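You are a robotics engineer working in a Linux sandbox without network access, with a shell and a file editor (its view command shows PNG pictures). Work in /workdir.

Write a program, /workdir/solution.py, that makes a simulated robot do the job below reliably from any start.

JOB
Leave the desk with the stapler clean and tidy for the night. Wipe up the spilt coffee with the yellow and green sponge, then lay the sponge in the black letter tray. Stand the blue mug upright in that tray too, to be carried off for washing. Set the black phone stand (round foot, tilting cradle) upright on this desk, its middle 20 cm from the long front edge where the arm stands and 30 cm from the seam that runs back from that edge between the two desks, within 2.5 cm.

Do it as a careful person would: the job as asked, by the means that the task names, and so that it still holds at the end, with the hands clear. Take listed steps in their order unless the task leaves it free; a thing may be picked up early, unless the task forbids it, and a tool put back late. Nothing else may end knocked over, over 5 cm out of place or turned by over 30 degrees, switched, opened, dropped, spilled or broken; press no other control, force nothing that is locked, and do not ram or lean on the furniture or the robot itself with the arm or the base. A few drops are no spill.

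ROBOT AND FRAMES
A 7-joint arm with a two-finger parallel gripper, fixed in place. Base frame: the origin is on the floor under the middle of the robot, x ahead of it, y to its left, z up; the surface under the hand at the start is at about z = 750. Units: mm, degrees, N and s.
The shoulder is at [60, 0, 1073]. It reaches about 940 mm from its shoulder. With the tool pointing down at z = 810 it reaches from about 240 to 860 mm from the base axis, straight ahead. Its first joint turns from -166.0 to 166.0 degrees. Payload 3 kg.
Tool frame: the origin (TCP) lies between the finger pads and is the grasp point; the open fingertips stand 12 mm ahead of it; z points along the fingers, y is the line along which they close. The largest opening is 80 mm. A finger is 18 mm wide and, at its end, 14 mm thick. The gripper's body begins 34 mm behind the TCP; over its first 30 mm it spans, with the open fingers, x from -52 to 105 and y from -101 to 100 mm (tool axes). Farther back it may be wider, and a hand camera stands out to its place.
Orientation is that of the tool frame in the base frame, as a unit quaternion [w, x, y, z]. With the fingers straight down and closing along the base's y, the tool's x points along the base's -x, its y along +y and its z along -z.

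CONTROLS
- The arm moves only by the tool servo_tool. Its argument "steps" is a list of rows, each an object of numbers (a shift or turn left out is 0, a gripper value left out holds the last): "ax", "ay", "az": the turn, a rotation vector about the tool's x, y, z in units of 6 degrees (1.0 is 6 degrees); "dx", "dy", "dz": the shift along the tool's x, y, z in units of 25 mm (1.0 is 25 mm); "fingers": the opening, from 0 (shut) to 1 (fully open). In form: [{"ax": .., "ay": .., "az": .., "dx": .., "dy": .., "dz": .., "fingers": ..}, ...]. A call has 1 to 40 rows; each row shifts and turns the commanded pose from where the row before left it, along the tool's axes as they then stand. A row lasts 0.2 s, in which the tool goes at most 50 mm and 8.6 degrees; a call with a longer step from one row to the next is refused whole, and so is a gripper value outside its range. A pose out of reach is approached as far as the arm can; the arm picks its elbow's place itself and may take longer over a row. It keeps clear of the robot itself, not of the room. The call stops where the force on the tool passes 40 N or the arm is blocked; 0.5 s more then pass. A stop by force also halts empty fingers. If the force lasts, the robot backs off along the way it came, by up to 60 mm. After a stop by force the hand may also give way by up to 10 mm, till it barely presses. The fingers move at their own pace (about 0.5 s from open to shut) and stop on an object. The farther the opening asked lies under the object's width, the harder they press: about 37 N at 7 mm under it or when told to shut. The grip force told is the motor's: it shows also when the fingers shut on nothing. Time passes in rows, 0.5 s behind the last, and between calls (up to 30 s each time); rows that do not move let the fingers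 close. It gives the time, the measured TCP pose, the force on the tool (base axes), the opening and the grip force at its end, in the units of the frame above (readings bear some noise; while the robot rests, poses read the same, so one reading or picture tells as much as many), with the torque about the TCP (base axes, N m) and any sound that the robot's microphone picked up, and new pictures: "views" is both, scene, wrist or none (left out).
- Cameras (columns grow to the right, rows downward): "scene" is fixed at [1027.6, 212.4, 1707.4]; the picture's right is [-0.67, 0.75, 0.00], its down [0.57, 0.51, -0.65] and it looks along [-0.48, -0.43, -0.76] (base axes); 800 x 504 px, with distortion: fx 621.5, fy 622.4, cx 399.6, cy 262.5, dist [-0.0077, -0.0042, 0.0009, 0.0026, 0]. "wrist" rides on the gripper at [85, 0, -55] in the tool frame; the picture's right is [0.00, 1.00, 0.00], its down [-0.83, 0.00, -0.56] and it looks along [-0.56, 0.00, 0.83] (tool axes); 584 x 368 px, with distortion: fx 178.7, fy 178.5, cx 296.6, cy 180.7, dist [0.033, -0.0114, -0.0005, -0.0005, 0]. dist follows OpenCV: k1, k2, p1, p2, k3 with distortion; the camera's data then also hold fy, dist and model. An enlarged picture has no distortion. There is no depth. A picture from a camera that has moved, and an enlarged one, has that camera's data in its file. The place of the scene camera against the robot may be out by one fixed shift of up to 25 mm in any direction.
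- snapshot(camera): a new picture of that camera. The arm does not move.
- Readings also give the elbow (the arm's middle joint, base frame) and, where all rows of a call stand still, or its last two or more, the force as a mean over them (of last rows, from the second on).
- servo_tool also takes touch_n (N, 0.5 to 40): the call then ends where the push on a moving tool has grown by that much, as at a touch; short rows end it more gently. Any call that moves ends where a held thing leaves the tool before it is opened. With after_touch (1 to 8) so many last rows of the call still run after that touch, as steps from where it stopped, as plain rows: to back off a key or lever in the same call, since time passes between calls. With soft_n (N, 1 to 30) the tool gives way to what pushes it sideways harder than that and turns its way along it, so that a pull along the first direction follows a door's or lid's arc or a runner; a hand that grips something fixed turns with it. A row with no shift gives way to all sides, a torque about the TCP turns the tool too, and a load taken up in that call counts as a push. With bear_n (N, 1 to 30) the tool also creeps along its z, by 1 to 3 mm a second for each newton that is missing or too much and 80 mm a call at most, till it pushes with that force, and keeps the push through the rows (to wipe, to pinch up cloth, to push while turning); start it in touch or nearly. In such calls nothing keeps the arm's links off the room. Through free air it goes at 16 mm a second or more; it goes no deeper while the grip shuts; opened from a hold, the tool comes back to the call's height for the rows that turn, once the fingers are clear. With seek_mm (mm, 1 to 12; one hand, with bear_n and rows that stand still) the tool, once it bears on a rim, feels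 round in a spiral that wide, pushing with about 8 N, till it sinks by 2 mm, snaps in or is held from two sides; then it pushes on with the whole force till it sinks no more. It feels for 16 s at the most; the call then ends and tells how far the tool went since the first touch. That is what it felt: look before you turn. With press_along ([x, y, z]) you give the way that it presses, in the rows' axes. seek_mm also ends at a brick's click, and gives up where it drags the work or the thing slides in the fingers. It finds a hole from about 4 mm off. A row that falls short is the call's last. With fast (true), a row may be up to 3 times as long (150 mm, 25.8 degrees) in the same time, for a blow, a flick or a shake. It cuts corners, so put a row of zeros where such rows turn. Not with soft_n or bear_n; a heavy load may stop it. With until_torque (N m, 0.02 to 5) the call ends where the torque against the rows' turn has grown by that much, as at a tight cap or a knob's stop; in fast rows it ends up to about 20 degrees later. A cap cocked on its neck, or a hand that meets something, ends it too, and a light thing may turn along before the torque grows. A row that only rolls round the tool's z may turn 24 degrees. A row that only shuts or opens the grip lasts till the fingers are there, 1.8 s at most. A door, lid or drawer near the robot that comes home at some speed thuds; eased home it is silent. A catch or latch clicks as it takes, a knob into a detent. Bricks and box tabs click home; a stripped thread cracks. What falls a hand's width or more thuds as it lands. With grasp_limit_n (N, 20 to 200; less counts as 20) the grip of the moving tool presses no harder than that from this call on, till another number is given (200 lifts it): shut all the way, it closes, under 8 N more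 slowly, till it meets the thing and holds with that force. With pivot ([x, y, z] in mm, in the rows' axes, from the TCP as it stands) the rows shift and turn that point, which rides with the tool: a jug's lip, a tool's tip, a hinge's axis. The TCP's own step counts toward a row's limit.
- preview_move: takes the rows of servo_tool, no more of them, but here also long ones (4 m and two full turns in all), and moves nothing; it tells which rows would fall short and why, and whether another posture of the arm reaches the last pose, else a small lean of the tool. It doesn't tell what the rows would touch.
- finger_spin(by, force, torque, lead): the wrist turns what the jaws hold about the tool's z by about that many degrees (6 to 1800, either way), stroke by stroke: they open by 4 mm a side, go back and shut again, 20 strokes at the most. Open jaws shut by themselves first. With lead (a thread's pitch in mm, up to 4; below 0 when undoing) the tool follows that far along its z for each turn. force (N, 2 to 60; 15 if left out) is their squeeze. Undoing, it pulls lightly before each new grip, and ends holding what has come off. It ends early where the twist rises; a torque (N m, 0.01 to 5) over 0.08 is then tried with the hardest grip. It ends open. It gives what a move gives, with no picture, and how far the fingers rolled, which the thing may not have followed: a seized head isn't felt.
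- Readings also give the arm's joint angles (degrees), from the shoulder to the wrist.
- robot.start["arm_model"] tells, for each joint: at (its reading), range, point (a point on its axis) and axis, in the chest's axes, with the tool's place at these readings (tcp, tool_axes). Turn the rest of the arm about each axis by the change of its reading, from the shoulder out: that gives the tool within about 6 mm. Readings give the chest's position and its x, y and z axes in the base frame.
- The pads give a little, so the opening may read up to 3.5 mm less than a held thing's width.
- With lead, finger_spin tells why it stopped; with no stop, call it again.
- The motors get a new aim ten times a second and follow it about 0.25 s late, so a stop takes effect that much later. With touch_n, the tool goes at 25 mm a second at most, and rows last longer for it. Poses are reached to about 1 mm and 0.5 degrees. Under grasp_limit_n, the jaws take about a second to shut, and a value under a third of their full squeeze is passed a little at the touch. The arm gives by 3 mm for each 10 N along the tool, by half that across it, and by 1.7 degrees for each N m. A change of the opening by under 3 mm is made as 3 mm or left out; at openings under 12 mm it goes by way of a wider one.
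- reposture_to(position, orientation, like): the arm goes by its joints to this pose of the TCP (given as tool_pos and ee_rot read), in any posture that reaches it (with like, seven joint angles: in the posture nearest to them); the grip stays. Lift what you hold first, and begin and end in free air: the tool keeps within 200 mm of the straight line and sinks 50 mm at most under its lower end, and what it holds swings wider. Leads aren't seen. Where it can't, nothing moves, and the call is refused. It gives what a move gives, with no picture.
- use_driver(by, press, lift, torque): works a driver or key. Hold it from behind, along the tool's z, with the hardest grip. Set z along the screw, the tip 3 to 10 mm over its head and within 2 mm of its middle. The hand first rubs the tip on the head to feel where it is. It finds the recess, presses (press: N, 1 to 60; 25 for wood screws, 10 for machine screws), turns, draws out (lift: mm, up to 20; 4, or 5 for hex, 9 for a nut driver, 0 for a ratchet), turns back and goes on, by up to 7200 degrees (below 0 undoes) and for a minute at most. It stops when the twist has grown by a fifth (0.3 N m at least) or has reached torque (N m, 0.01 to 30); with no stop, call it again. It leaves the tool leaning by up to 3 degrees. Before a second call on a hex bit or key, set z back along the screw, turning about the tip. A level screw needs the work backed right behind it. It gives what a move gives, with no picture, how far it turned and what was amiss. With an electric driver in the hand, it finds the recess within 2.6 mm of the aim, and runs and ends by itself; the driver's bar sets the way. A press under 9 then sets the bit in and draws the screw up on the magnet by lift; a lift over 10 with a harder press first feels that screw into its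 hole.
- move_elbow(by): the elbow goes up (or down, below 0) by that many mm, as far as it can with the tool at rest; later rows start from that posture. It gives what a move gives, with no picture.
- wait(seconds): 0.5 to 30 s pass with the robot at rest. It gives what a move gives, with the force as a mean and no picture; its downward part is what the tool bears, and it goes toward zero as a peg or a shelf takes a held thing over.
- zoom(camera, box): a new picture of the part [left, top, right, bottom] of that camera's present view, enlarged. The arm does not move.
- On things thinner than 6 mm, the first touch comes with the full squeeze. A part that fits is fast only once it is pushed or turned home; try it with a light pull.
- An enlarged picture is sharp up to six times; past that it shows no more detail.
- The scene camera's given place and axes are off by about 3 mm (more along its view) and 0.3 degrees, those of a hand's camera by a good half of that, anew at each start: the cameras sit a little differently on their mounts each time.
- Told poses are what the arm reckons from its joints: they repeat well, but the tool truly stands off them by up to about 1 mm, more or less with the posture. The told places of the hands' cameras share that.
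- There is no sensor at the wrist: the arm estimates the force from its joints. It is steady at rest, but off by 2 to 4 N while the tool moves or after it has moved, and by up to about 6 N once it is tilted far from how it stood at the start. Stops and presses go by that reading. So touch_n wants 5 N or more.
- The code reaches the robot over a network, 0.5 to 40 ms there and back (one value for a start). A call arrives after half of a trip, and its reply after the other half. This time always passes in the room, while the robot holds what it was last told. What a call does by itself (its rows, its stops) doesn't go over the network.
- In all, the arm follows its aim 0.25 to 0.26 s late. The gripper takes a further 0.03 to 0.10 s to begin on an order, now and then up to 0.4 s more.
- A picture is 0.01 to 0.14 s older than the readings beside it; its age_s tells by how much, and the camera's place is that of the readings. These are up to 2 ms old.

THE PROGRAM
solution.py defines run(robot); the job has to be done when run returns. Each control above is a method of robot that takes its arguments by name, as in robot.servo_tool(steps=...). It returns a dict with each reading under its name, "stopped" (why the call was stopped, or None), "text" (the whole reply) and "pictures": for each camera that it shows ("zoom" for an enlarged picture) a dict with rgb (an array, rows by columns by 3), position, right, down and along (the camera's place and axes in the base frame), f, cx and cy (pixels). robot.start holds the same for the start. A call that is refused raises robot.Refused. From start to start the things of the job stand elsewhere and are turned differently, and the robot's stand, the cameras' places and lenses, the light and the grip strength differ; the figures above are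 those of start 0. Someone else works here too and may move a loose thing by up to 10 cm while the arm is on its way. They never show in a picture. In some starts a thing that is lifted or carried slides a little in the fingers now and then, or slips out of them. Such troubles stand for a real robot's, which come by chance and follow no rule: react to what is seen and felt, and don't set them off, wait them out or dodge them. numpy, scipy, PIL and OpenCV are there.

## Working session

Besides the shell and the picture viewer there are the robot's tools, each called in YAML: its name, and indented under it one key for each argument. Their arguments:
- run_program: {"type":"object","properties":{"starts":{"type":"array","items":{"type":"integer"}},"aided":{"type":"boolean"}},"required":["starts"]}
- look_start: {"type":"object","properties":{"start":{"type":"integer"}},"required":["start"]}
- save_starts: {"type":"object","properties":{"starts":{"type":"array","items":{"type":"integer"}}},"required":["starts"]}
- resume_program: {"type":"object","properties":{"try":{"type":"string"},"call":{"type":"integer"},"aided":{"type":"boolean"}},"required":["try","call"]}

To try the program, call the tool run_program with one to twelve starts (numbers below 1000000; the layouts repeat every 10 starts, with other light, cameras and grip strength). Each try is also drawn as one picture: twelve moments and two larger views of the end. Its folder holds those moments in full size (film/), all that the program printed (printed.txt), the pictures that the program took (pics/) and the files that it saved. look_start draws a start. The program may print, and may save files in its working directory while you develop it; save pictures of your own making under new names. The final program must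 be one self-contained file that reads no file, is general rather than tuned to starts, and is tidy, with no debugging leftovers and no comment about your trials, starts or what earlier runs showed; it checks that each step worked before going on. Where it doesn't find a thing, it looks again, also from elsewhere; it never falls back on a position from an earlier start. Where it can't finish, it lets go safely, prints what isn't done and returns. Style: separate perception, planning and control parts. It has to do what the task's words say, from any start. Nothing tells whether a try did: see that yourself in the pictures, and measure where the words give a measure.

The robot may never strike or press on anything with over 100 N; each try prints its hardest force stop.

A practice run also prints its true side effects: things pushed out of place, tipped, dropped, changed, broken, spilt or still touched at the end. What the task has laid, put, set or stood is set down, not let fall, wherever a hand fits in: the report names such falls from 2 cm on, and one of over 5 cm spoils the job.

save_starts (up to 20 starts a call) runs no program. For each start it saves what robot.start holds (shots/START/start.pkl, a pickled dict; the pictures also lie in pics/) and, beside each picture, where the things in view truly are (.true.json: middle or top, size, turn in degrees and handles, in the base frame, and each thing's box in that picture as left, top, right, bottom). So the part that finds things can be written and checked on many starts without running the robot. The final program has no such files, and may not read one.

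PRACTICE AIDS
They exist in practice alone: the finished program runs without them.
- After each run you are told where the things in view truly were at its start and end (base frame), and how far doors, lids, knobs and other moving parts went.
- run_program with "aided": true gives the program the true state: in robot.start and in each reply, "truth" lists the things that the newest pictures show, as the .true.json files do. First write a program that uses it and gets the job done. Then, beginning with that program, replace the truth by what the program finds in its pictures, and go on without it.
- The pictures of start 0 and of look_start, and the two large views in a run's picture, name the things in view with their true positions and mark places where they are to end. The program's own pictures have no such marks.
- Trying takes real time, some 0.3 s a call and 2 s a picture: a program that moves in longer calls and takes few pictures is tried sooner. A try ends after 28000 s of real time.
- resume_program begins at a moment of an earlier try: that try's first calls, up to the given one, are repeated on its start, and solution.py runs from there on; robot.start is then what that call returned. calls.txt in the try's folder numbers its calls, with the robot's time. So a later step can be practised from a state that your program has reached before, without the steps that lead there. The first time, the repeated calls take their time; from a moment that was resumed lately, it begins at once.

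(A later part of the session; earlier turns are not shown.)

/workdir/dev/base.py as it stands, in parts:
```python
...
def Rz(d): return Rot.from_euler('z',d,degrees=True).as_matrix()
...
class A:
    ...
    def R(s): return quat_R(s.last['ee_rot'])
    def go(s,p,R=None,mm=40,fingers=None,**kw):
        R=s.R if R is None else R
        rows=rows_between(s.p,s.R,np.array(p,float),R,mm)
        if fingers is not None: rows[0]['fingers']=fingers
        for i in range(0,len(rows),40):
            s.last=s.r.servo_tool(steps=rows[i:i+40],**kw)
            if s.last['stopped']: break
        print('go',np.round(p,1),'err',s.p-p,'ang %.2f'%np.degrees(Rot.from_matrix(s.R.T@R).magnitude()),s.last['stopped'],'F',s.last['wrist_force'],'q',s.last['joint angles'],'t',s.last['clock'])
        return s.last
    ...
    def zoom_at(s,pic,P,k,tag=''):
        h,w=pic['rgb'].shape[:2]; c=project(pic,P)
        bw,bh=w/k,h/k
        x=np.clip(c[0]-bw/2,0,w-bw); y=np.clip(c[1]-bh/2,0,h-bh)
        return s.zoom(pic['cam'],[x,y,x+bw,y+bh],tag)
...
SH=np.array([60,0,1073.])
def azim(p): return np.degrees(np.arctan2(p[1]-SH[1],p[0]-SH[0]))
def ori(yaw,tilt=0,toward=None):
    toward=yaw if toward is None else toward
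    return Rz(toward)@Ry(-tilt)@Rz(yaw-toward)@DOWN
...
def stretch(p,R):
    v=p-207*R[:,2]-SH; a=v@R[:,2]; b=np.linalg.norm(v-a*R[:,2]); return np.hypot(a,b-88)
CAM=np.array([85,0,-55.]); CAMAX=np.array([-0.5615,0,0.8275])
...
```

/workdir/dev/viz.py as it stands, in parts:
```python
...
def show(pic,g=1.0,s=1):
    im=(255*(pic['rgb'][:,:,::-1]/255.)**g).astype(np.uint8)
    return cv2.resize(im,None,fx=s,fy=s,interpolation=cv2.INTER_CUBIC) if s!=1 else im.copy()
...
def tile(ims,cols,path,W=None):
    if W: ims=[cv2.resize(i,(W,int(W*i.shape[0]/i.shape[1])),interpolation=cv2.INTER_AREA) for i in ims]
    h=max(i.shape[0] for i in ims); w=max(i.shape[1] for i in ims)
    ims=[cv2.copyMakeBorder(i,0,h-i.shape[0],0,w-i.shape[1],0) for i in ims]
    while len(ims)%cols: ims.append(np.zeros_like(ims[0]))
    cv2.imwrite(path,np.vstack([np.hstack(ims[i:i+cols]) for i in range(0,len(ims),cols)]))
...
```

View /workdir/dev/t.png

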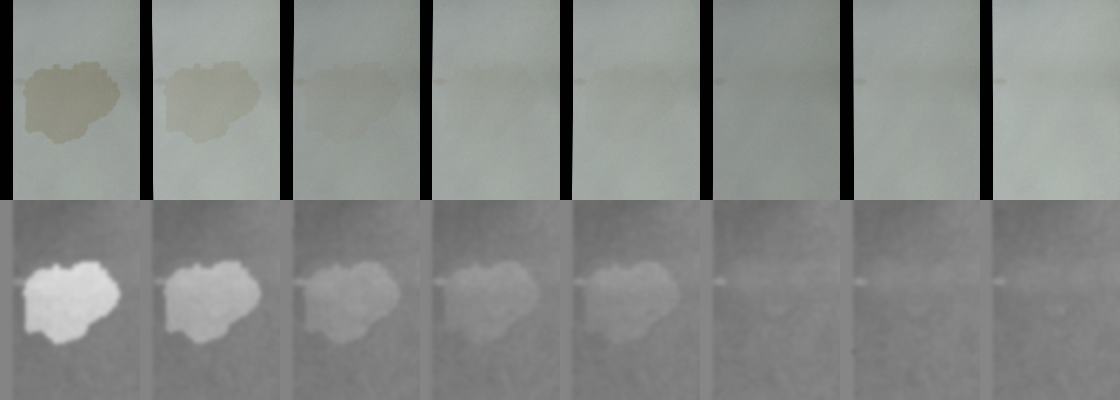

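```bash
mkdir -p /workdir/dev/src; cd /workdir/dev/src; cat > 10_geometry.py <<'E'
"""Tidy the desk: wipe up the coffee, put the sponge and the mug in the letter tray, and
set the phone stand at its place.

The file has five parts: geometry and shapes, perception (pictures to poses), planning
(poses to grasps, places and paths), control (paths to robot calls) and the job itself.
Lengths are in mm and angles in degrees. A pose is a 4 x 4 matrix in the base frame.
"""
import itertools
from collections import namedtuple

import cv2
import numpy as np
from scipy.spatial.transform import Rotation

DESK_Z = 750.0
GOAL_FROM_EDGE = 200.0
GOAL_FROM_SEAM = 300.0
GOAL_TOLERANCE = 25.0


class Setback(Exception):
    """A step went wrong in a way that another try may mend."""


class Unfinished(Exception):
    """A part of the job cannot be done."""


# ======================================================================================
# Geometry and shapes
# ======================================================================================

UP = np.array([0.0, 0.0, 1.0])


def wrap(angle, low=-180.0):
    return (angle - low) % 360.0 + low


def heading(vector):
    """Direction of a vector seen from above."""
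    return np.degrees(np.arctan2(vector[..., 1], vector[..., 0]))


def direction(angle):
    """Level unit vector with this heading."""
    a = np.radians(angle)
    return np.stack([np.cos(a), np.sin(a), np.zeros_like(a)], -1)


def shift(x, y, z):
    """Pose of a pure shift. Like turn(), it takes arrays and gives a stack of poses."""
    offset = np.stack(np.broadcast_arrays(x, y, z), -1)
    pose = np.tile(np.eye(4), offset.shape[:-1] + (1, 1))
    pose[..., :3, 3] = offset
    return pose


def turn(axis, angle):
    """Pose of a pure turn about the axis 'x', 'y' or 'z'."""
    a = np.radians(angle)
    i, j = {"x": (1, 2), "y": (2, 0), "z": (0, 1)}[axis]
    pose = np.tile(np.eye(4), np.shape(a) + (1, 1))
    pose[..., i, i] = pose[..., j, j] = np.cos(a)
    pose[..., j, i] = np.sin(a)
    pose[..., i, j] = -np.sin(a)
    return pose


def standing(x, y, z, yaw):
    """Pose of an upright thing."""
    return shift(x, y, z) @ turn("z", yaw)


def moved(pose, offset):
    """The pose, shifted along the base axes."""
    pose = pose.copy()
    pose[..., :3, 3] += offset
    return pose


def place(pose):
    return pose[..., :3, 3]


def yaw_of(pose):
    return heading(pose[..., :3, 0])


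def lean_of(pose):
    """Angle between a thing's own up and the true up."""
    return np.degrees(np.arccos(np.clip(pose[..., 2, 2], -1.0, 1.0)))


def apply(pose, points):
    """Points of the pose's frame, in the base frame."""
    return points @ np.swapaxes(pose[..., :3, :3], -1, -2) + pose[..., None, :3, 3]


def inverse(pose):
    return np.linalg.inv(pose)


def distance(a, b):
    """Level distance between two poses."""
    return np.linalg.norm(place(a)[..., :2] - place(b)[..., :2], axis=-1)


def angle_between(a, b):
    return np.degrees(Rotation.from_matrix(a[:3, :3].T @ b[:3, :3]).magnitude())


def tool_pose(point, yaw, tilt):
    """Hand at a point with its camera looking toward the heading yaw. The fingers point
    down, swung toward that heading by tilt, and close along a level line."""
    point = np.asarray(point, float)
    return (standing(point[..., 0], point[..., 1], point[..., 2], yaw)
            @ turn("y", 180.0 - np.asarray(tilt, float)))


def combinations(*ranges):
    """Every combination of the ranges' values, as one flat array for each range."""
    return [grid.ravel().astype(float) for grid in np.meshgrid(*ranges, indexing="ij")]


def block(xs, ys, zs):
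    """Corners of a box."""
    return np.array(list(itertools.product(xs, ys, zs)), float)


def ring(radius, z, count=28):
    return radius * direction(np.arange(count) * 360.0 / count) + z * UP


def rounded_outline(half_x, half_y, radius, z):
    angles = (np.arange(24) + 0.5) * 15.0
    rays = direction(angles)
    return np.sign(rays) * [half_x - radius, half_y - radius, 0.0] + radius * rays + z * UP


def frame_points(corners, spacing=7.0):
    """Points along the twelve edges of a solid whose corners are ordered as by block()."""
    points = []
    for i, j in itertools.combinations(range(8), 2):
        if (i ^ j) in (1, 2, 4):
            count = int(np.linalg.norm(corners[i] - corners[j]) / spacing) + 2
            points.append(np.linspace(corners[i], corners[j], count))
    return np.vstack(points)


# A shape is a list of convex parts, each given by its corners. Things have their origin
# in the middle of their underside.

SPONGE_LENGTH, SPONGE_WIDTH, SPONGE_HEIGHT = 90.0, 60.0, 32.0
SPONGE = [np.vstack([rounded_outline(SPONGE_LENGTH / 2, SPONGE_WIDTH / 2, 9.0, z)
                     for z in (1.0, SPONGE_HEIGHT - 0.5)])]

MUG_RADIUS, MUG_HEIGHT, MUG_WALL = 39.0, 95.0, 4.5
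MUG_HANDLE_REACH = 77.0
MUG_HANDLE_LINE = [(38, 76), (50, 78), (63, 73), (71, 60), (71, 46), (64, 32), (52, 22), (38, 18)]
MUG = [np.vstack([ring(MUG_RADIUS - 2.0, 0.5), ring(MUG_RADIUS, 5.0), ring(MUG_RADIUS, MUG_HEIGHT - 1.0)])]
MUG += [np.vstack([block((x - 4.5, x + 4.5), (-5.5, 5.5), (z - 4.5, z + 4.5)) for x, z in ends])
        for ends in zip(MUG_HANDLE_LINE, MUG_HANDLE_LINE[1:])]
MUG_MOUTH = ring(MUG_RADIUS - 2.0, MUG_HEIGHT)

STAND_RADIUS, STAND_HEIGHT = 28.5, 62.5
STAND_PLATE_Y = 8.0
STAND = [np.vstack([ring(STAND_RADIUS, 0.5), ring(STAND_RADIUS, 4.0), ring(15.0, 11.0)]),   # foot
         np.vstack([ring(7.0, 5.0, 8), ring(7.0, 22.0, 8)]),                               # neck
         block((-22.5, 22.5), (4.4, 11.8), (20.0, STAND_HEIGHT)),                          # back plate
         block((-22.5, 22.5), (-12.5, 11.8), (20.0, 25.5)),                                # shelf
         block((-22.5, 22.5), (-12.5, -8.9), (20.0, 34.3)),                                # lip
         block((21.5, 26.6), (8.8, 15.8), (27.0, 55.0)),                                   # side jaws
         block((-26.6, -21.5), (8.8, 15.8), (27.0, 55.0))]

TRAY_HALF_X, TRAY_HALF_Y, TRAY_HEIGHT, TRAY_FLOOR = 126.0, 171.0, 65.0, 4.0
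TRAY_INNER_X, TRAY_INNER_Y = 120.0, 165.0
TRAY = [block((-TRAY_HALF_X, TRAY_HALF_X), (-TRAY_HALF_Y, TRAY_HALF_Y), (0.0, 8.0)),
        block((-TRAY_HALF_X, TRAY_HALF_X), (TRAY_INNER_Y, TRAY_HALF_Y), (0.0, TRAY_HEIGHT))]
TRAY += [block((side * TRAY_INNER_X, side * TRAY_HALF_X), (-TRAY_HALF_Y, TRAY_HALF_Y), (0.0, TRAY_HEIGHT))
         for side in (-1, 1)]
TRAY += [block((side * 98.0, side * TRAY_HALF_X), (-TRAY_HALF_Y, -TRAY_INNER_Y), (0.0, TRAY_HEIGHT))
         for side in (-1, 1)]

PARTITION_HEIGHT = 228.0
PARTITION_BEFORE_SEAM = 6.0

CAMERA_AT = np.array([85.0, 0.0, -55.0])
CAMERA_SLANT = 34.2
FULL_OPENING = 80.0


def hand_shape(opening):
    """The hand in the tool frame, from the fingertips up to the wrist."""
    def tapered(lower, upper):
        return np.array([(x * hx, y * hy, z) for x in (-1, 1) for y in (-1, 1)
                         for hx, hy, z in (lower, upper)])

    half = opening / 2
    parts = [tapered((19.0, 101.0, -34.0), (30.0, 103.0, -100.0)),
             block((-52.0, -31.0), (-17.0, 17.0), (-81.0, -43.0)),
             apply(shift(*CAMERA_AT) @ turn("y", -CAMERA_SLANT), block((-12.5, 12.5), (-12.5, 12.5), (-24.0, 0.0))),
             apply(shift(90.0, 0.0, -66.0) @ turn("y", -24.0), block((-70.0, 0.0), (-5.0, 5.0), (-5.0, 5.0))),
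             block((-32.0, 32.0), (-105.0, 105.0), (-150.0, -100.0)),
             block((-45.0, 45.0), (-45.0, 45.0), (-260.0, -105.0))]
    for side in (-1, 1):
        parts.append(block((-9.5, 9.5), (side * half, side * (half + 14.5)), (-9.0, 12.0)))
        parts.append(np.array([(x * hx, side * (half + y), z) for x in (-1, 1)
                               for ys in ((2.0, 8.0), (16.0, 28.0))
                               for hx, y, z in zip((9.5, 11.0), ys, (-9.0, -34.0))]))
    return parts


def hand_points(opening):
    """Points over the hand's surface, for measuring its clearance."""
    parts = hand_shape(opening)
    underside = np.linspace((0.0, -101.0, -34.0), (0.0, 101.0, -34.0), 30)
    return np.vstack([frame_points(part, 8.0 if part[:, 2].max() > -100.0 else 40.0) for part in parts]
                     + [underside])
E
cd ..; cat > e6.py <<'E'
def run(robot):
    a=A(robot); T={}
    for s in [robot.start]:
        for t in s['truth']: T[t['name']]=t
    def snap(tag):
        w=a.snap('wrist',tag); w['width']=a.last['width']; return w
    az=np.mean([azim(T[n]['centre']) for n in ('sponge','mug')])
    a.go(a.p+[0,0,60])
    for d in (-40,0,40):
        a.go(SH*[1,1,0]+Rz(az+d)@[400,0,1180],ori(az+d,-15)); snap('survey')
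        for t in a.last['truth']: T[t['name']]=t
    dy=T['front right desk']['yaw']+90
    def look(P,yaw,back,h,k,tag,tilt=0):
        P=np.array(P,float); R=ori(yaw,tilt)
        while True:
            p=P+Rz(yaw)@[-back,0,h]-R@CAM
            if stretch(p,R)<705: break
            back+=10
        a.go(p,R); w=snap(tag+'_wide'); z=a.zoom_at(w,P,k,tag); z['width']=80
    S=np.array(T['phone stand']['centre'])+[0,0,20]
    Q=S-Rz(dy)@[35,-20,0]
    look(Q,dy-8,110,290,3,'stand')
    look(Q,dy+25,150,270,3,'stand')
    M=T['mug']['centre']; look(M,azim(M),160,280,3,'mug')
    t=T['letter tray']; P=t.get('top',t.get('centre')); look(P,azim(P),130,400,1.5,'tray',-8)
    P=T['sponge']['centre']; look(P,azim(P),50,280,3,'sponge')
    for t in a.last['truth']: T[t['name']]=t
    pickle.dump(dict(shots=a.shots,truth=T,start=robot.start),open('data.pkl','wb'))
E
sed -i "s/        print('go',/        if s.last['stopped'] or np.abs(s.p-p).max()>5: print('go',/" base.py; cat base.py e6.py > ../solution.py
```

```text
(no output)
```

run_program:
  starts: [20,21,22,23,24,25,26,27,28,29]
  aided: true

```text
start 20: the program ran to its end; ended at 20 s after 22 calls; force stops 0; side effects: sponge was laid on the spill, not wiped over it; picture: runs/008_start20/film.png
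truly, at the start (base frame, mm): sponge middle [383.0, -403.0, 766.0]; letter tray top [501.0, -749.0, 754.0], turned 90.0 degrees; mug middle [758.0, -439.0, 797.0], turned -64.0 degrees; phone stand middle [861.0, -157.0, 760.0], turned -178.0 degrees; front right desk top [590.0, -400.0, 750.0], turned -90.0 degrees
truly, at the end (base frame, mm): sponge middle [383.0, -403.0, 766.0]; letter tray top [501.0, -749.0, 754.0], turned 90.0 degrees; mug middle [758.0, -439.0, 797.0], turned -64.0 degrees; phone stand middle [861.0, -157.0, 760.0], turned -178.0 degrees; front right desk top [590.0, -400.0, 750.0], turned -90.0 degrees; letter tray middle [501.0, -749.0, 782.0], turned 90.0 degrees
truly, parts that move: stapler arm turns from 0 (shut) to 7 (open) degrees: 0 at the start, 0 to 0 on the way, 0 at the end; phone stand cradle turns from 0 (shut) to 50 (open) degrees: 0 at the start, 0 to 0 on the way, 0 at the end; ball head camera plate turns from 0 (shut) to 120 (open) degrees: -0 at the start, -0 to -0 on the way, -0 at the end; ball head thumb screw turns from 0 (shut) to 180 (open) degrees: 0 at the start, 0 to 0 on the way, 0 at the end; staple magazine turns from 0 (shut) to 6 (open) degrees: -0 at the start, -0 to -0 on the way, -0 at the end; clamp jaw slides from 0 (shut) to 32 (open) mm: -0 at the start, -0 to -0 on the way, -0 at the end

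start 21: the program ran to its end; ended at 20 s after 22 calls; force stops 0; side effects: sponge was laid on the spill, not wiped over it; picture: runs/008_start21/film.png
truly, at the start (base frame, mm): sponge middle [307.0, 377.0, 766.0]; letter tray top [782.0, 436.0, 754.0], turned 105.0 degrees; mug middle [473.0, 735.0, 797.0], turned -83.0 degrees; phone stand middle [259.0, 863.0, 760.0], turned 117.0 degrees; front right desk top [450.0, 590.0, 750.0], turned 0.0 degrees; stapler arm middle [176.0, 786.0, 792.0], turned to 0.0 degrees (shut 0.0, open 7.0); staple magazine middle [173.0, 786.0, 771.0], turned to -0.0 degrees (shut 0.0, open 6.0)
truly, at the end (base frame, mm): sponge middle [307.0, 377.0, 766.0]; letter tray top [782.0, 436.0, 754.0], turned 105.0 degrees; mug middle [473.0, 735.0, 797.0], turned -83.0 degrees; phone stand middle [259.0, 863.0, 760.0], turned 117.0 degrees; front right desk top [450.0, 590.0, 750.0], turned 0.0 degrees
truly, parts that move: stapler arm turns from 0 (shut) to 7 (open) degrees: 0 at the start, 0 to 0 on the way, 0 at the end; staple magazine turns from 0 (shut) to 6 (open) degrees: -0 at the start, -0 to -0 on the way, -0 at the end; phone stand cradle turns from 0 (shut) to 50 (open) degrees: 0 at the start, 0 to 0 on the way, 0 at the end; ball head camera plate turns from 0 (shut) to 120 (open) degrees: -0 at the start, -0 to -0 on the way, -0 at the end; ball head thumb screw turns from 0 (shut) to 180 (open) degrees: 0 at the start, 0 to 0 on the way, 0 at the end; clamp jaw slides from 0 (shut) to 32 (open) mm: -0 at the start, -0 to -0 on the way, -0 at the end

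start 22: the program ran to its end; ended at 21 s after 22 calls; force stops 0; side effects: sponge was laid on the spill, not wiped over it; picture: runs/008_start22/film.png
truly, at the start (base frame, mm): sponge middle [363.0, -295.0, 766.0]; letter tray top [368.0, -584.0, 754.0], turned 172.0 degrees; mug middle [716.0, -421.0, 797.0], turned 165.0 degrees; phone stand middle [809.0, -201.0, 760.0], turned -14.0 degrees; front right desk top [540.0, -400.0, 750.0], turned -90.0 degrees; letter tray middle [368.0, -584.0, 782.0], turned 172.0 degrees; stapler arm middle [736.0, -126.0, 792.0], turned to 0.0 degrees (shut 0.0, open 7.0)
truly, at the end (base frame, mm): sponge middle [363.0, -295.0, 766.0]; letter tray top [368.0, -584.0, 754.0], turned 172.0 degrees; mug middle [716.0, -421.0, 797.0], turned 165.0 degrees; phone stand middle [809.0, -201.0, 760.0], turned -14.0 degrees; front right desk top [540.0, -400.0, 750.0], turned -90.0 degrees; letter tray middle [368.0, -584.0, 782.0], turned 172.0 degrees; stapler arm middle [736.0, -126.0, 792.0], turned to 0.0 degrees (shut 0.0, open 7.0)
truly, parts that move: stapler arm turns from 0 (shut) to 7 (open) degrees: 0 at the start, 0 to 0 on the way, 0 at the end; phone stand cradle turns from 0 (shut) to 50 (open) degrees: 0 at the start, 0 to 0 on the way, 0 at the end; staple magazine turns from 0 (shut) to 6 (open) degrees: -0 at the start, -0 to -0 on the way, -0 at the end; ball head camera plate turns from 0 (shut) to 120 (open) degrees: -0 at the start, -0 to -0 on the way, -0 at the end; ball head thumb screw turns from 0 (shut) to 180 (open) degrees: 0 at the start, 0 to 0 on the way, 0 at the end; clamp jaw slides from 0 (shut) to 32 (open) mm: -0 at the start, -0 to -0 on the way, -0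 at the end

start 23: the program ran to its end; ended at 18 s after 22 calls; force stops 0; side effects: sponge was laid on the spill, not wiped over it; picture: runs/008_start23/film.png
truly, at the start (base frame, mm): sponge middle [452.0, 367.0, 766.0]; letter tray top [713.0, 505.0, 754.0], turned -162.0 degrees; mug middle [402.0, 788.0, 797.0], turned -145.0 degrees; phone stand middle [250.0, 818.0, 760.0], turned -57.0 degrees; front right desk top [450.0, 540.0, 750.0], turned 0.0 degrees
truly, at the end (base frame, mm): sponge middle [452.0, 367.0, 766.0]; letter tray top [713.0, 505.0, 754.0], turned -162.0 degrees; mug middle [402.0, 788.0, 797.0], turned -145.0 degrees; phone stand middle [250.0, 818.0, 760.0], turned -57.0 degrees; front right desk top [450.0, 540.0, 750.0], turned 0.0 degrees; letter tray middle [713.0, 505.0, 782.0], turned -162.0 degrees
truly, parts that move: stapler arm turns from 0 (shut) to 7 (open) degrees: 0 at the start, 0 to 0 on the way, 0 at the end; phone stand cradle turns from 0 (shut) to 50 (open) degrees: 0 at the start, 0 to 0 on the way, 0 at the end; ball head camera plate turns from 0 (shut) to 120 (open) degrees: -0 at the start, -0 to -0 on the way, -0 at the end; ball head thumb screw turns from 0 (shut) to 180 (open) degrees: 0 at the start, 0 to 0 on the way, 0 at the end; clamp jaw slides from 0 (shut) to 32 (open) mm: -0 at the start, -0 to -0 on the way, -0 at the end; staple magazine turns from 0 (shut) to 6 (open) degrees: -0 at the start, -0 to -0 on the way, -0 at the end

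start 24: the program ran to its end; ended at 18 s after 22 calls; force stops 0; side effects: sponge was laid on the spill, not wiped over it; picture: runs/008_start24/film.png
truly, at the start (base frame, mm): sponge middle [353.0, -289.0, 766.0]; letter tray top [504.0, -770.0, 754.0], turned 85.0 degrees; mug middle [553.0, -523.0, 797.0], turned 36.0 degrees; phone stand middle [764.0, -214.0, 760.0], turned -155.0 degrees; front right desk top [490.0, -450.0, 750.0], turned -90.0 degrees
truly, at the end (base frame, mm): sponge middle [353.0, -289.0, 766.0]; letter tray top [504.0, -770.0, 754.0], turned 85.0 degrees; mug middle [553.0, -523.0, 797.0], turned 36.0 degrees; phone stand middle [764.0, -214.0, 760.0], turned -155.0 degrees; front right desk top [490.0, -450.0, 750.0], turned -90.0 degrees; stapler arm middle [686.0, -176.0, 792.0], turned to 0.0 degrees (shut 0.0, open 7.0); staple magazine middle [686.0, -173.0, 771.0], turned to -0.0 degrees (shut 0.0, open 6.0); stapler middle [686.0, -174.0, 763.0], turned -80.0 degrees
truly, parts that move: stapler arm turns from 0 (shut) to 7 (open) degrees: 0 at the start, 0 to 0 on the way, 0 at the end; phone stand cradle turns from 0 (shut) to 50 (open) degrees: 0 at the start, 0 to 0 on the way, 0 at the end; staple magazine turns from 0 (shut) to 6 (open) degrees: -0 at the start, -0 to -0 on the way, -0 at the end; ball head camera plate turns from 0 (shut) to 120 (open) degrees: -0 at the start, -0 to -0 on the way, -0 at the end; ball head thumb screw turns from 0 (shut) to 180 (open) degrees: 0 at the start, 0 to 0 on the way, 0 at the end; clamp jaw slides from 0 (shut) to 32 (open) mm: -0 at the start, -0 to -0 on the way, -0 at the end

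start 25: the program ran to its end; ended at 19 s after 22 calls; force stops 0; side effects: sponge was laid on the spill, not wiped over it; picture: runs/008_start25/film.png
truly, at the start (base frame, mm): sponge middle [479.0, 297.0, 766.0]; letter tray top [827.0, 420.0, 754.0], turned 35.0 degrees; mug middle [483.0, 725.0, 797.0], turned -54.0 degrees; phone stand middle [321.0, 828.0, 760.0], turned 180.0 degrees; front right desk top [550.0, 540.0, 750.0], turned 0.0 degrees; front right office chair backrest middle [553.0, 75.0, 623.0], turned to -0.0 degrees (shut 0.0, open 2.0)
truly, at the end (base frame, mm): sponge middle [479.0, 297.0, 766.0]; letter tray top [827.0, 420.0, 754.0], turned 35.0 degrees; mug middle [483.0, 725.0, 797.0], turned -54.0 degrees; phone stand middle [321.0, 828.0, 760.0], turned 180.0 degrees; front right desk top [550.0, 540.0, 750.0], turned 0.0 degrees; letter tray middle [827.0, 420.0, 782.0], turned 35.0 degrees; front right office chair backrest middle [553.0, 75.0, 623.0], turned to -0.0 degrees (shut 0.0, open 2.0)
truly, parts that move: front right office chair backrest turns from 0 (shut) to 2 (open) degrees: -0 at the start, -0 to -0 on the way, -0 at the end; stapler arm turns from 0 (shut) to 7 (open) degrees: 0 at the start, 0 to 0 on the way, 0 at the end; phone stand cradle turns from 0 (shut) to 50 (open) degrees: 0 at the start, 0 to 0 on the way, 0 at the end; ball head camera plate turns from 0 (shut) to 120 (open) degrees: -0 at the start, -0 to -0 on the way, -0 at the end; ball head thumb screw turns from 0 (shut) to 180 (open) degrees: 0 at the start, 0 to 0 on the way, 0 at the end; clamp jaw slides from 0 (shut) to 32 (open) mm: -0 at the start, -0 to -0 on the way, -0 at the end; staple magazine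 turns from 0 (shut) to 6 (open) degrees: -0 at the start, -0 to -0 on the way, -0 at the end

start 26: the program ran to its end; ended at 22 s after 22 calls; force stops 0; side effects: sponge was laid on the spill, not wiped over it; picture: runs/008_start26/film.png
truly, at the start (base frame, mm): sponge middle [202.0, 611.0, 766.0]; letter tray top [737.0, 490.0, 754.0], turned 103.0 degrees; mug middle [388.0, 786.0, 797.0], turned 70.0 degrees; phone stand middle [210.0, 865.0, 761.0], turned 15.0 degrees; front right desk top [450.0, 590.0, 750.0], turned 0.0 degrees
truly, at the end (base frame, mm): sponge middle [202.0, 611.0, 766.0]; letter tray top [737.0, 490.0, 754.0], turned 103.0 degrees; mug middle [388.0, 786.0, 797.0], turned 70.0 degrees; phone stand middle [210.0, 865.0, 761.0], turned 15.0 degrees; front right desk top [450.0, 590.0, 750.0], turned 0.0 degrees; stapler arm middle [176.0, 786.0, 792.0], turned to 0.0 degrees (shut 0.0, open 7.0); staple magazine middle [173.0, 786.0, 771.0], turned to -0.0 degrees (shut 0.0, open 6.0); stapler middle [174.0, 786.0, 763.0], turned 10.0 degrees; phone stand cradle middle [208.0, 869.0, 787.0], turned to -0.0 degrees (shut 0.0, open 50.0); camera ball head middle [138.0, 843.0, 767.0], turned 0.0 degrees; ball head thumb screw middle [110.0, 846.0, 768.0], turned to 0.0 degrees (shut 0.0, open 180.0); ball head camera plate middle [158.0, 867.0, 767.0], turned to 0.0 degrees (shut 0.0, open 120.0)
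truly, parts that move: stapler arm turns from 0 (shut) to 7 (open) degrees: 0 at the start, 0 to 0 on the way, 0 at the end; staple magazine turns from 0 (shut) to 6 (open) degrees: -0 at the start, -0 to -0 on the way, -0 at the end; phone stand cradle turns from 0 (shut) to 50 (open) degrees: -0 at the start, -0 to -0 on the way, -0 at the end; ball head camera plate turns from 0 (shut) to 120 (open) degrees: 0 at the start, 0 to 0 on the way, 0 at the end; ball head thumb screw turns from 0 (shut) to 180 (open) degrees: 0 at the start, 0 to 0 on the way, 0 at the end; clamp jaw slides from 0 (shut) to 32 (open) mm: -0 at the start, -0 to -0 on the way, -0 at the end

start 27: the program ran to its end; ended at 21 s after 22 calls; force stops 0; side effects: sponge was laid on the spill, not wiped over it; picture: runs/008_start27/film.png
truly, at the start (base frame, mm): sponge middle [277.0, 520.0, 766.0]; letter tray top [764.0, 513.0, 754.0], turned -127.0 degrees; mug middle [427.0, 695.0, 797.0], turned 26.0 degrees; phone stand middle [291.0, 804.0, 760.0], turned 9.0 degrees; front right desk top [500.0, 540.0, 750.0], turned 0.0 degrees; stapler arm middle [226.0, 736.0, 792.0], turned to 0.0 degrees (shut 0.0, open 7.0); staple magazine middle [223.0, 736.0, 771.0], turned to -0.0 degrees (shut 0.0, open 6.0); stapler middle [224.0, 736.0, 763.0], turned 10.0 degrees
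truly, at the end (base frame, mm): sponge middle [277.0, 520.0, 766.0]; letter tray top [764.0, 513.0, 754.0], turned -127.0 degrees; mug middle [427.0, 695.0, 797.0], turned 26.0 degrees; phone stand middle [291.0, 804.0, 760.0], turned 9.0 degrees; front right desk top [500.0, 540.0, 750.0], turned 0.0 degrees; stapler arm middle [226.0, 736.0, 792.0], turned to 0.0 degrees (shut 0.0, open 7.0); staple magazine middle [223.0, 736.0, 771.0], turned to -0.0 degrees (shut 0.0, open 6.0); stapler middle [224.0, 736.0, 763.0], turned 10.0 degrees; phone stand cradle middle [288.0, 808.0, 787.0], turned to 0.0 degrees (shut 0.0, open 50.0); camera ball head middle [189.0, 793.0, 767.0], turned 0.0 degrees; ball head thumb screw middle [160.0, 796.0, 768.0], turned to 0.0 degrees (shut 0.0, open 180.0); ball head camera plate middle [208.0, 817.0, 767.0], turned to -0.0 degrees (shut 0.0, open 120.0)
truly, parts that move: stapler arm turns from 0 (shut) to 7 (open) degrees: 0 at the start, 0 to 0 on the way, 0 at the end; staple magazine turns from 0 (shut) to 6 (open) degrees: -0 at the start, -0 to -0 on the way, -0 at the end; phone stand cradle turns from 0 (shut) to 50 (open) degrees: 0 at the start, 0 to 0 on the way, 0 at the end; ball head camera plate turns from 0 (shut) to 120 (open) degrees: -0 at the start, -0 to -0 on the way, -0 at the end; ball head thumb screw turns from 0 (shut) to 180 (open) degrees: 0 at the start, 0 to 0 on the way, 0 at the end; clamp jaw slides from 0 (shut) to 32 (open) mm: -0 at the start, -0 to -0 on the way, -0 at the end

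start 28: the program ran to its end; ended at 21 s after 22 calls; force stops 0; side effects: sponge was laid on the spill, not wiped over it; picture: runs/008_start28/film.png
truly, at the start (base frame, mm): sponge middle [286.0, -315.0, 766.0]; letter tray top [385.0, -646.0, 754.0], turned -131.0 degrees; mug middle [715.0, -403.0, 797.0], turned 35.0 degrees; phone stand middle [768.0, -239.0, 760.0], turned 53.0 degrees; front right desk top [490.0, -450.0, 750.0], turned -90.0 degrees; stapler arm middle [686.0, -176.0, 792.0], turned to 0.0 degrees (shut 0.0, open 7.0); staple magazine middle [686.0, -173.0, 771.0], turned to -0.0 degrees (shut 0.0, open 6.0)
truly, at the end (base frame, mm): sponge middle [286.0, -315.0, 766.0]; letter tray top [385.0, -646.0, 754.0], turned -131.0 degrees; mug middle [715.0, -403.0, 797.0], turned 35.0 degrees; phone stand middle [768.0, -239.0, 760.0], turned 53.0 degrees; front right desk top [490.0, -450.0, 750.0], turned -90.0 degrees; letter tray middle [385.0, -646.0, 782.0], turned -131.0 degrees
truly, parts that move: stapler arm turns from 0 (shut) to 7 (open) degrees: 0 at the start, 0 to 0 on the way, 0 at the end; staple magazine turns from 0 (shut) to 6 (open) degrees: -0 at the start, -0 to -0 on the way, -0 at the end; phone stand cradle turns from 0 (shut) to 50 (open) degrees: 0 at the start, 0 to 0 on the way, 0 at the end; ball head camera plate turns from 0 (shut) to 120 (open) degrees: -0 at the start, -0 to -0 on the way, -0 at the end; ball head thumb screw turns from 0 (shut) to 180 (open) degrees: 0 at the start, 0 to 0 on the way, 0 at the end; clamp jaw slides from 0 (shut) to 32 (open) mm: -0 at the start, -0 to -0 on the way, -0 at the end

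start 29: the program ran to its end; ended at 20 s after 22 calls; force stops 0; side effects: sponge was laid on the spill, not wiped over it; picture: runs/008_start29/film.png
truly, at the start (base frame, mm): sponge middle [269.0, -418.0, 766.0]; letter tray top [464.0, -814.0, 754.0], turned -48.0 degrees; mug middle [578.0, -495.0, 797.0], turned 0.0 degrees; phone stand middle [754.0, -241.0, 760.0], turned -81.0 degrees; front right desk top [490.0, -450.0, 750.0], turned -90.0 degrees; stapler arm middle [686.0, -176.0, 792.0], turned to 0.0 degrees (shut 0.0, open 7.0); staple magazine middle [686.0, -173.0, 771.0], turned to -0.0 degrees (shut 0.0, open 6.0); stapler middle [686.0, -174.0, 763.0], turned -80.0 degrees; camera ball head middle [743.0, -139.0, 767.0], turned -90.0 degrees; ball head thumb screw middle [746.0, -110.0, 768.0], turned to 0.0 degrees (shut 0.0, open 180.0); phone stand cradle middle [758.0, -238.0, 787.0], turned to 0.0 degrees (shut 0.0, open 50.0); ball head camera plate middle [767.0, -158.0, 767.0], turned to -0.0 degrees (shut 0.0, open 120.0)
truly, at the end (base frame, mm): sponge middle [269.0, -418.0, 766.0]; letter tray top [464.0, -814.0, 754.0], turned -48.0 degrees; mug middle [578.0, -495.0, 797.0], turned 0.0 degrees; phone stand middle [754.0, -241.0, 760.0], turned -81.0 degrees; front right desk top [490.0, -450.0, 750.0], turned -90.0 degrees
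truly, parts that move: stapler arm turns from 0 (shut) to 7 (open) degrees: 0 at the start, 0 to 0 on the way, 0 at the end; staple magazine turns from 0 (shut) to 6 (open) degrees: -0 at the start, -0 to -0 on the way, -0 at the end; ball head thumb screw turns from 0 (shut) to 180 (open) degrees: 0 at the start, 0 to 0 on the way, 0 at the end; phone stand cradle turns from 0 (shut) to 50 (open) degrees: 0 at the start, 0 to 0 on the way, 0 at the end; ball head camera plate turns from 0 (shut) to 120 (open) degrees: -0 at the start, -0 to -0 on the way, -0 at the end; clamp jaw slides from 0 (shut) to 32 (open) mm: -0 at the start, -0 to -0 on the way, -0 at the end
```

```bash
cd /workdir/dev; cat > v6.py <<'E'
from viz import *
ims=[];im2=[]
for s in range(20,30):
    D=pickle.load(open(f'../runs/008_start{s}/data.pkl','rb'))
    ims+=[show(x,0.8) for x in D['shots'] if x['tag']=='stand']
    if s in (20,23,24,25): im2+=[show(x,0.8) for x in D['shots'] if x['tag'] in('survey','tray')]
tile(ims,5,'t.png',350); tile(im2,4,'t2.png',430)
E
python3 v6.py
```

```text
(no output)
```

View /workdir/dev/t.png

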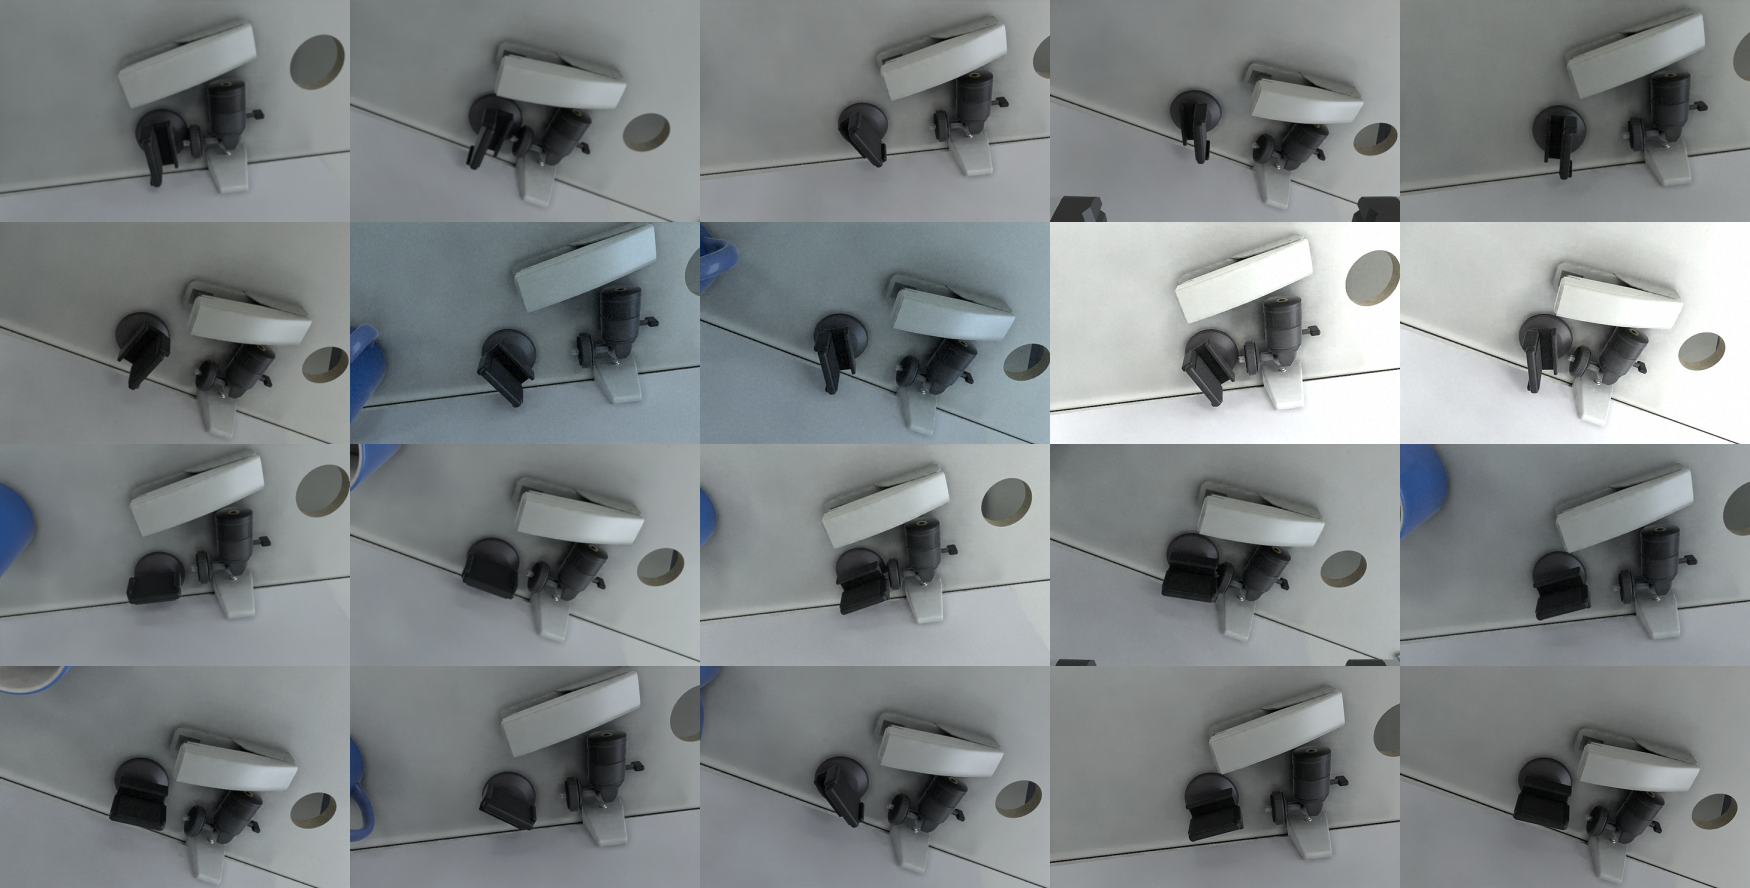

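View /workdir/dev/t2.png

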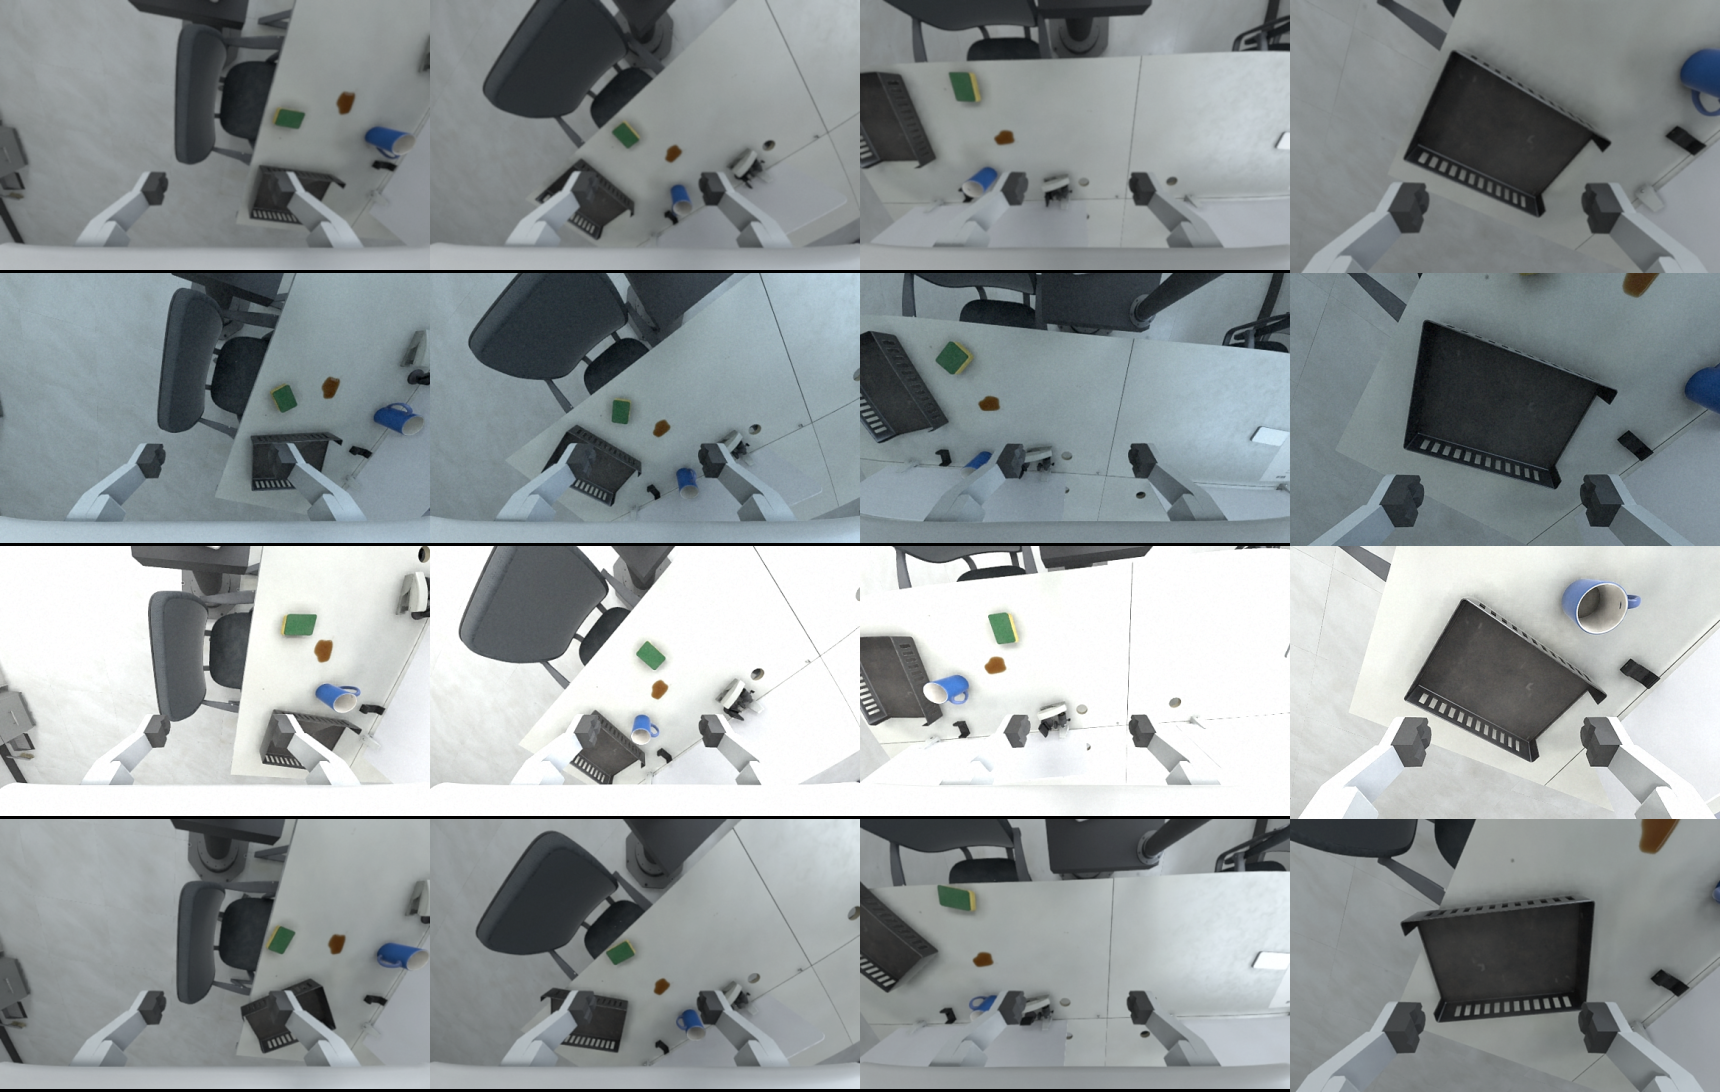

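save_starts:
  starts: [30,31,32,33,34,35,36,37,38,39,40,41,42,43,44,45,46,47,48,49]

```text
shots/30: start.pkl, pics/000_scene.true.json, pics/000_wrist.true.json
shots/31: start.pkl, pics/000_scene.true.json, pics/000_wrist.true.json
shots/32: start.pkl, pics/000_scene.true.json, pics/000_wrist.true.json
shots/33: start.pkl, pics/000_scene.true.json, pics/000_wrist.true.json
shots/34: start.pkl, pics/000_scene.true.json, pics/000_wrist.true.json
shots/35: start.pkl, pics/000_scene.true.json, pics/000_wrist.true.json
shots/36: start.pkl, pics/000_scene.true.json, pics/000_wrist.true.json
shots/37: start.pkl, pics/000_scene.true.json, pics/000_wrist.true.json
shots/38: start.pkl, pics/000_scene.true.json, pics/000_wrist.true.json
shots/39: start.pkl, pics/000_scene.true.json, pics/000_wrist.true.json
shots/40: start.pkl, pics/000_scene.true.json, pics/000_wrist.true.json
shots/41: start.pkl, pics/000_scene.true.json, pics/000_wrist.true.json
shots/42: start.pkl, pics/000_scene.true.json, pics/000_wrist.true.json
shots/43: start.pkl, pics/000_scene.true.json, pics/000_wrist.true.json
shots/44: start.pkl, pics/000_scene.true.json, pics/000_wrist.true.json
shots/45: start.pkl, pics/000_scene.true.json, pics/000_wrist.true.json
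shots/46: start.pkl, pics/000_scene.true.json, pics/000_wrist.true.json
shots/47: start.pkl, pics/000_scene.true.json, pics/000_wrist.true.json
shots/48: start.pkl, pics/000_scene.true.json, pics/000_wrist.true.json
shots/49: start.pkl, pics/000_scene.true.json, pics/000_wrist.true.json
```

save_starts:
  starts: [50,51,52,53,54,55,56,57,58,59,60,61,62,63,64,65,66,67,68,69]

```text
shots/50: start.pkl, pics/000_scene.true.json, pics/000_wrist.true.json
shots/51: start.pkl, pics/000_scene.true.json, pics/000_wrist.true.json
shots/52: start.pkl, pics/000_scene.true.json, pics/000_wrist.true.json
shots/53: start.pkl, pics/000_scene.true.json, pics/000_wrist.true.json
shots/54: start.pkl, pics/000_scene.true.json, pics/000_wrist.true.json
shots/55: start.pkl, pics/000_scene.true.json, pics/000_wrist.true.json
shots/56: start.pkl, pics/000_scene.true.json, pics/000_wrist.true.json
shots/57: start.pkl, pics/000_scene.true.json, pics/000_wrist.true.json
shots/58: start.pkl, pics/000_scene.true.json, pics/000_wrist.true.json
shots/59: start.pkl, pics/000_scene.true.json, pics/000_wrist.true.json
shots/60: start.pkl, pics/000_scene.true.json, pics/000_wrist.true.json
shots/61: start.pkl, pics/000_scene.true.json, pics/000_wrist.true.json
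shots/62: start.pkl, pics/000_scene.true.json, pics/000_wrist.true.json
shots/63: start.pkl, pics/000_scene.true.json, pics/000_wrist.true.json
shots/64: start.pkl, pics/000_scene.true.json, pics/000_wrist.true.json
shots/65: start.pkl, pics/000_scene.true.json, pics/000_wrist.true.json
shots/66: start.pkl, pics/000_scene.true.json, pics/000_wrist.true.json
shots/67: start.pkl, pics/000_scene.true.json, pics/000_wrist.true.json
shots/68: start.pkl, pics/000_scene.true.json, pics/000_wrist.true.json
shots/69: start.pkl, pics/000_scene.true.json, pics/000_wrist.true.json
```

```bash
cd /workdir/dev; cat > v7.py <<'E'
from viz import *
ims=[]
for s in list(range(20))+list(range(30,70)):
    d=pickle.load(open(f'../shots/{s}/start.pkl','rb'))['pictures']
    im=np.hstack([cv2.resize(show(d['wrist']),(146,92),interpolation=cv2.INTER_AREA),cv2.resize(show(d['scene']),(146,92),interpolation=cv2.INTER_AREA)])
    cv2.putText(im,str(s),(2,14),0,0.5,(0,0,255),1); ims.append(im)
tile(ims,6,'t.png')
E
python3 v7.py
```

```text
(no output)
```

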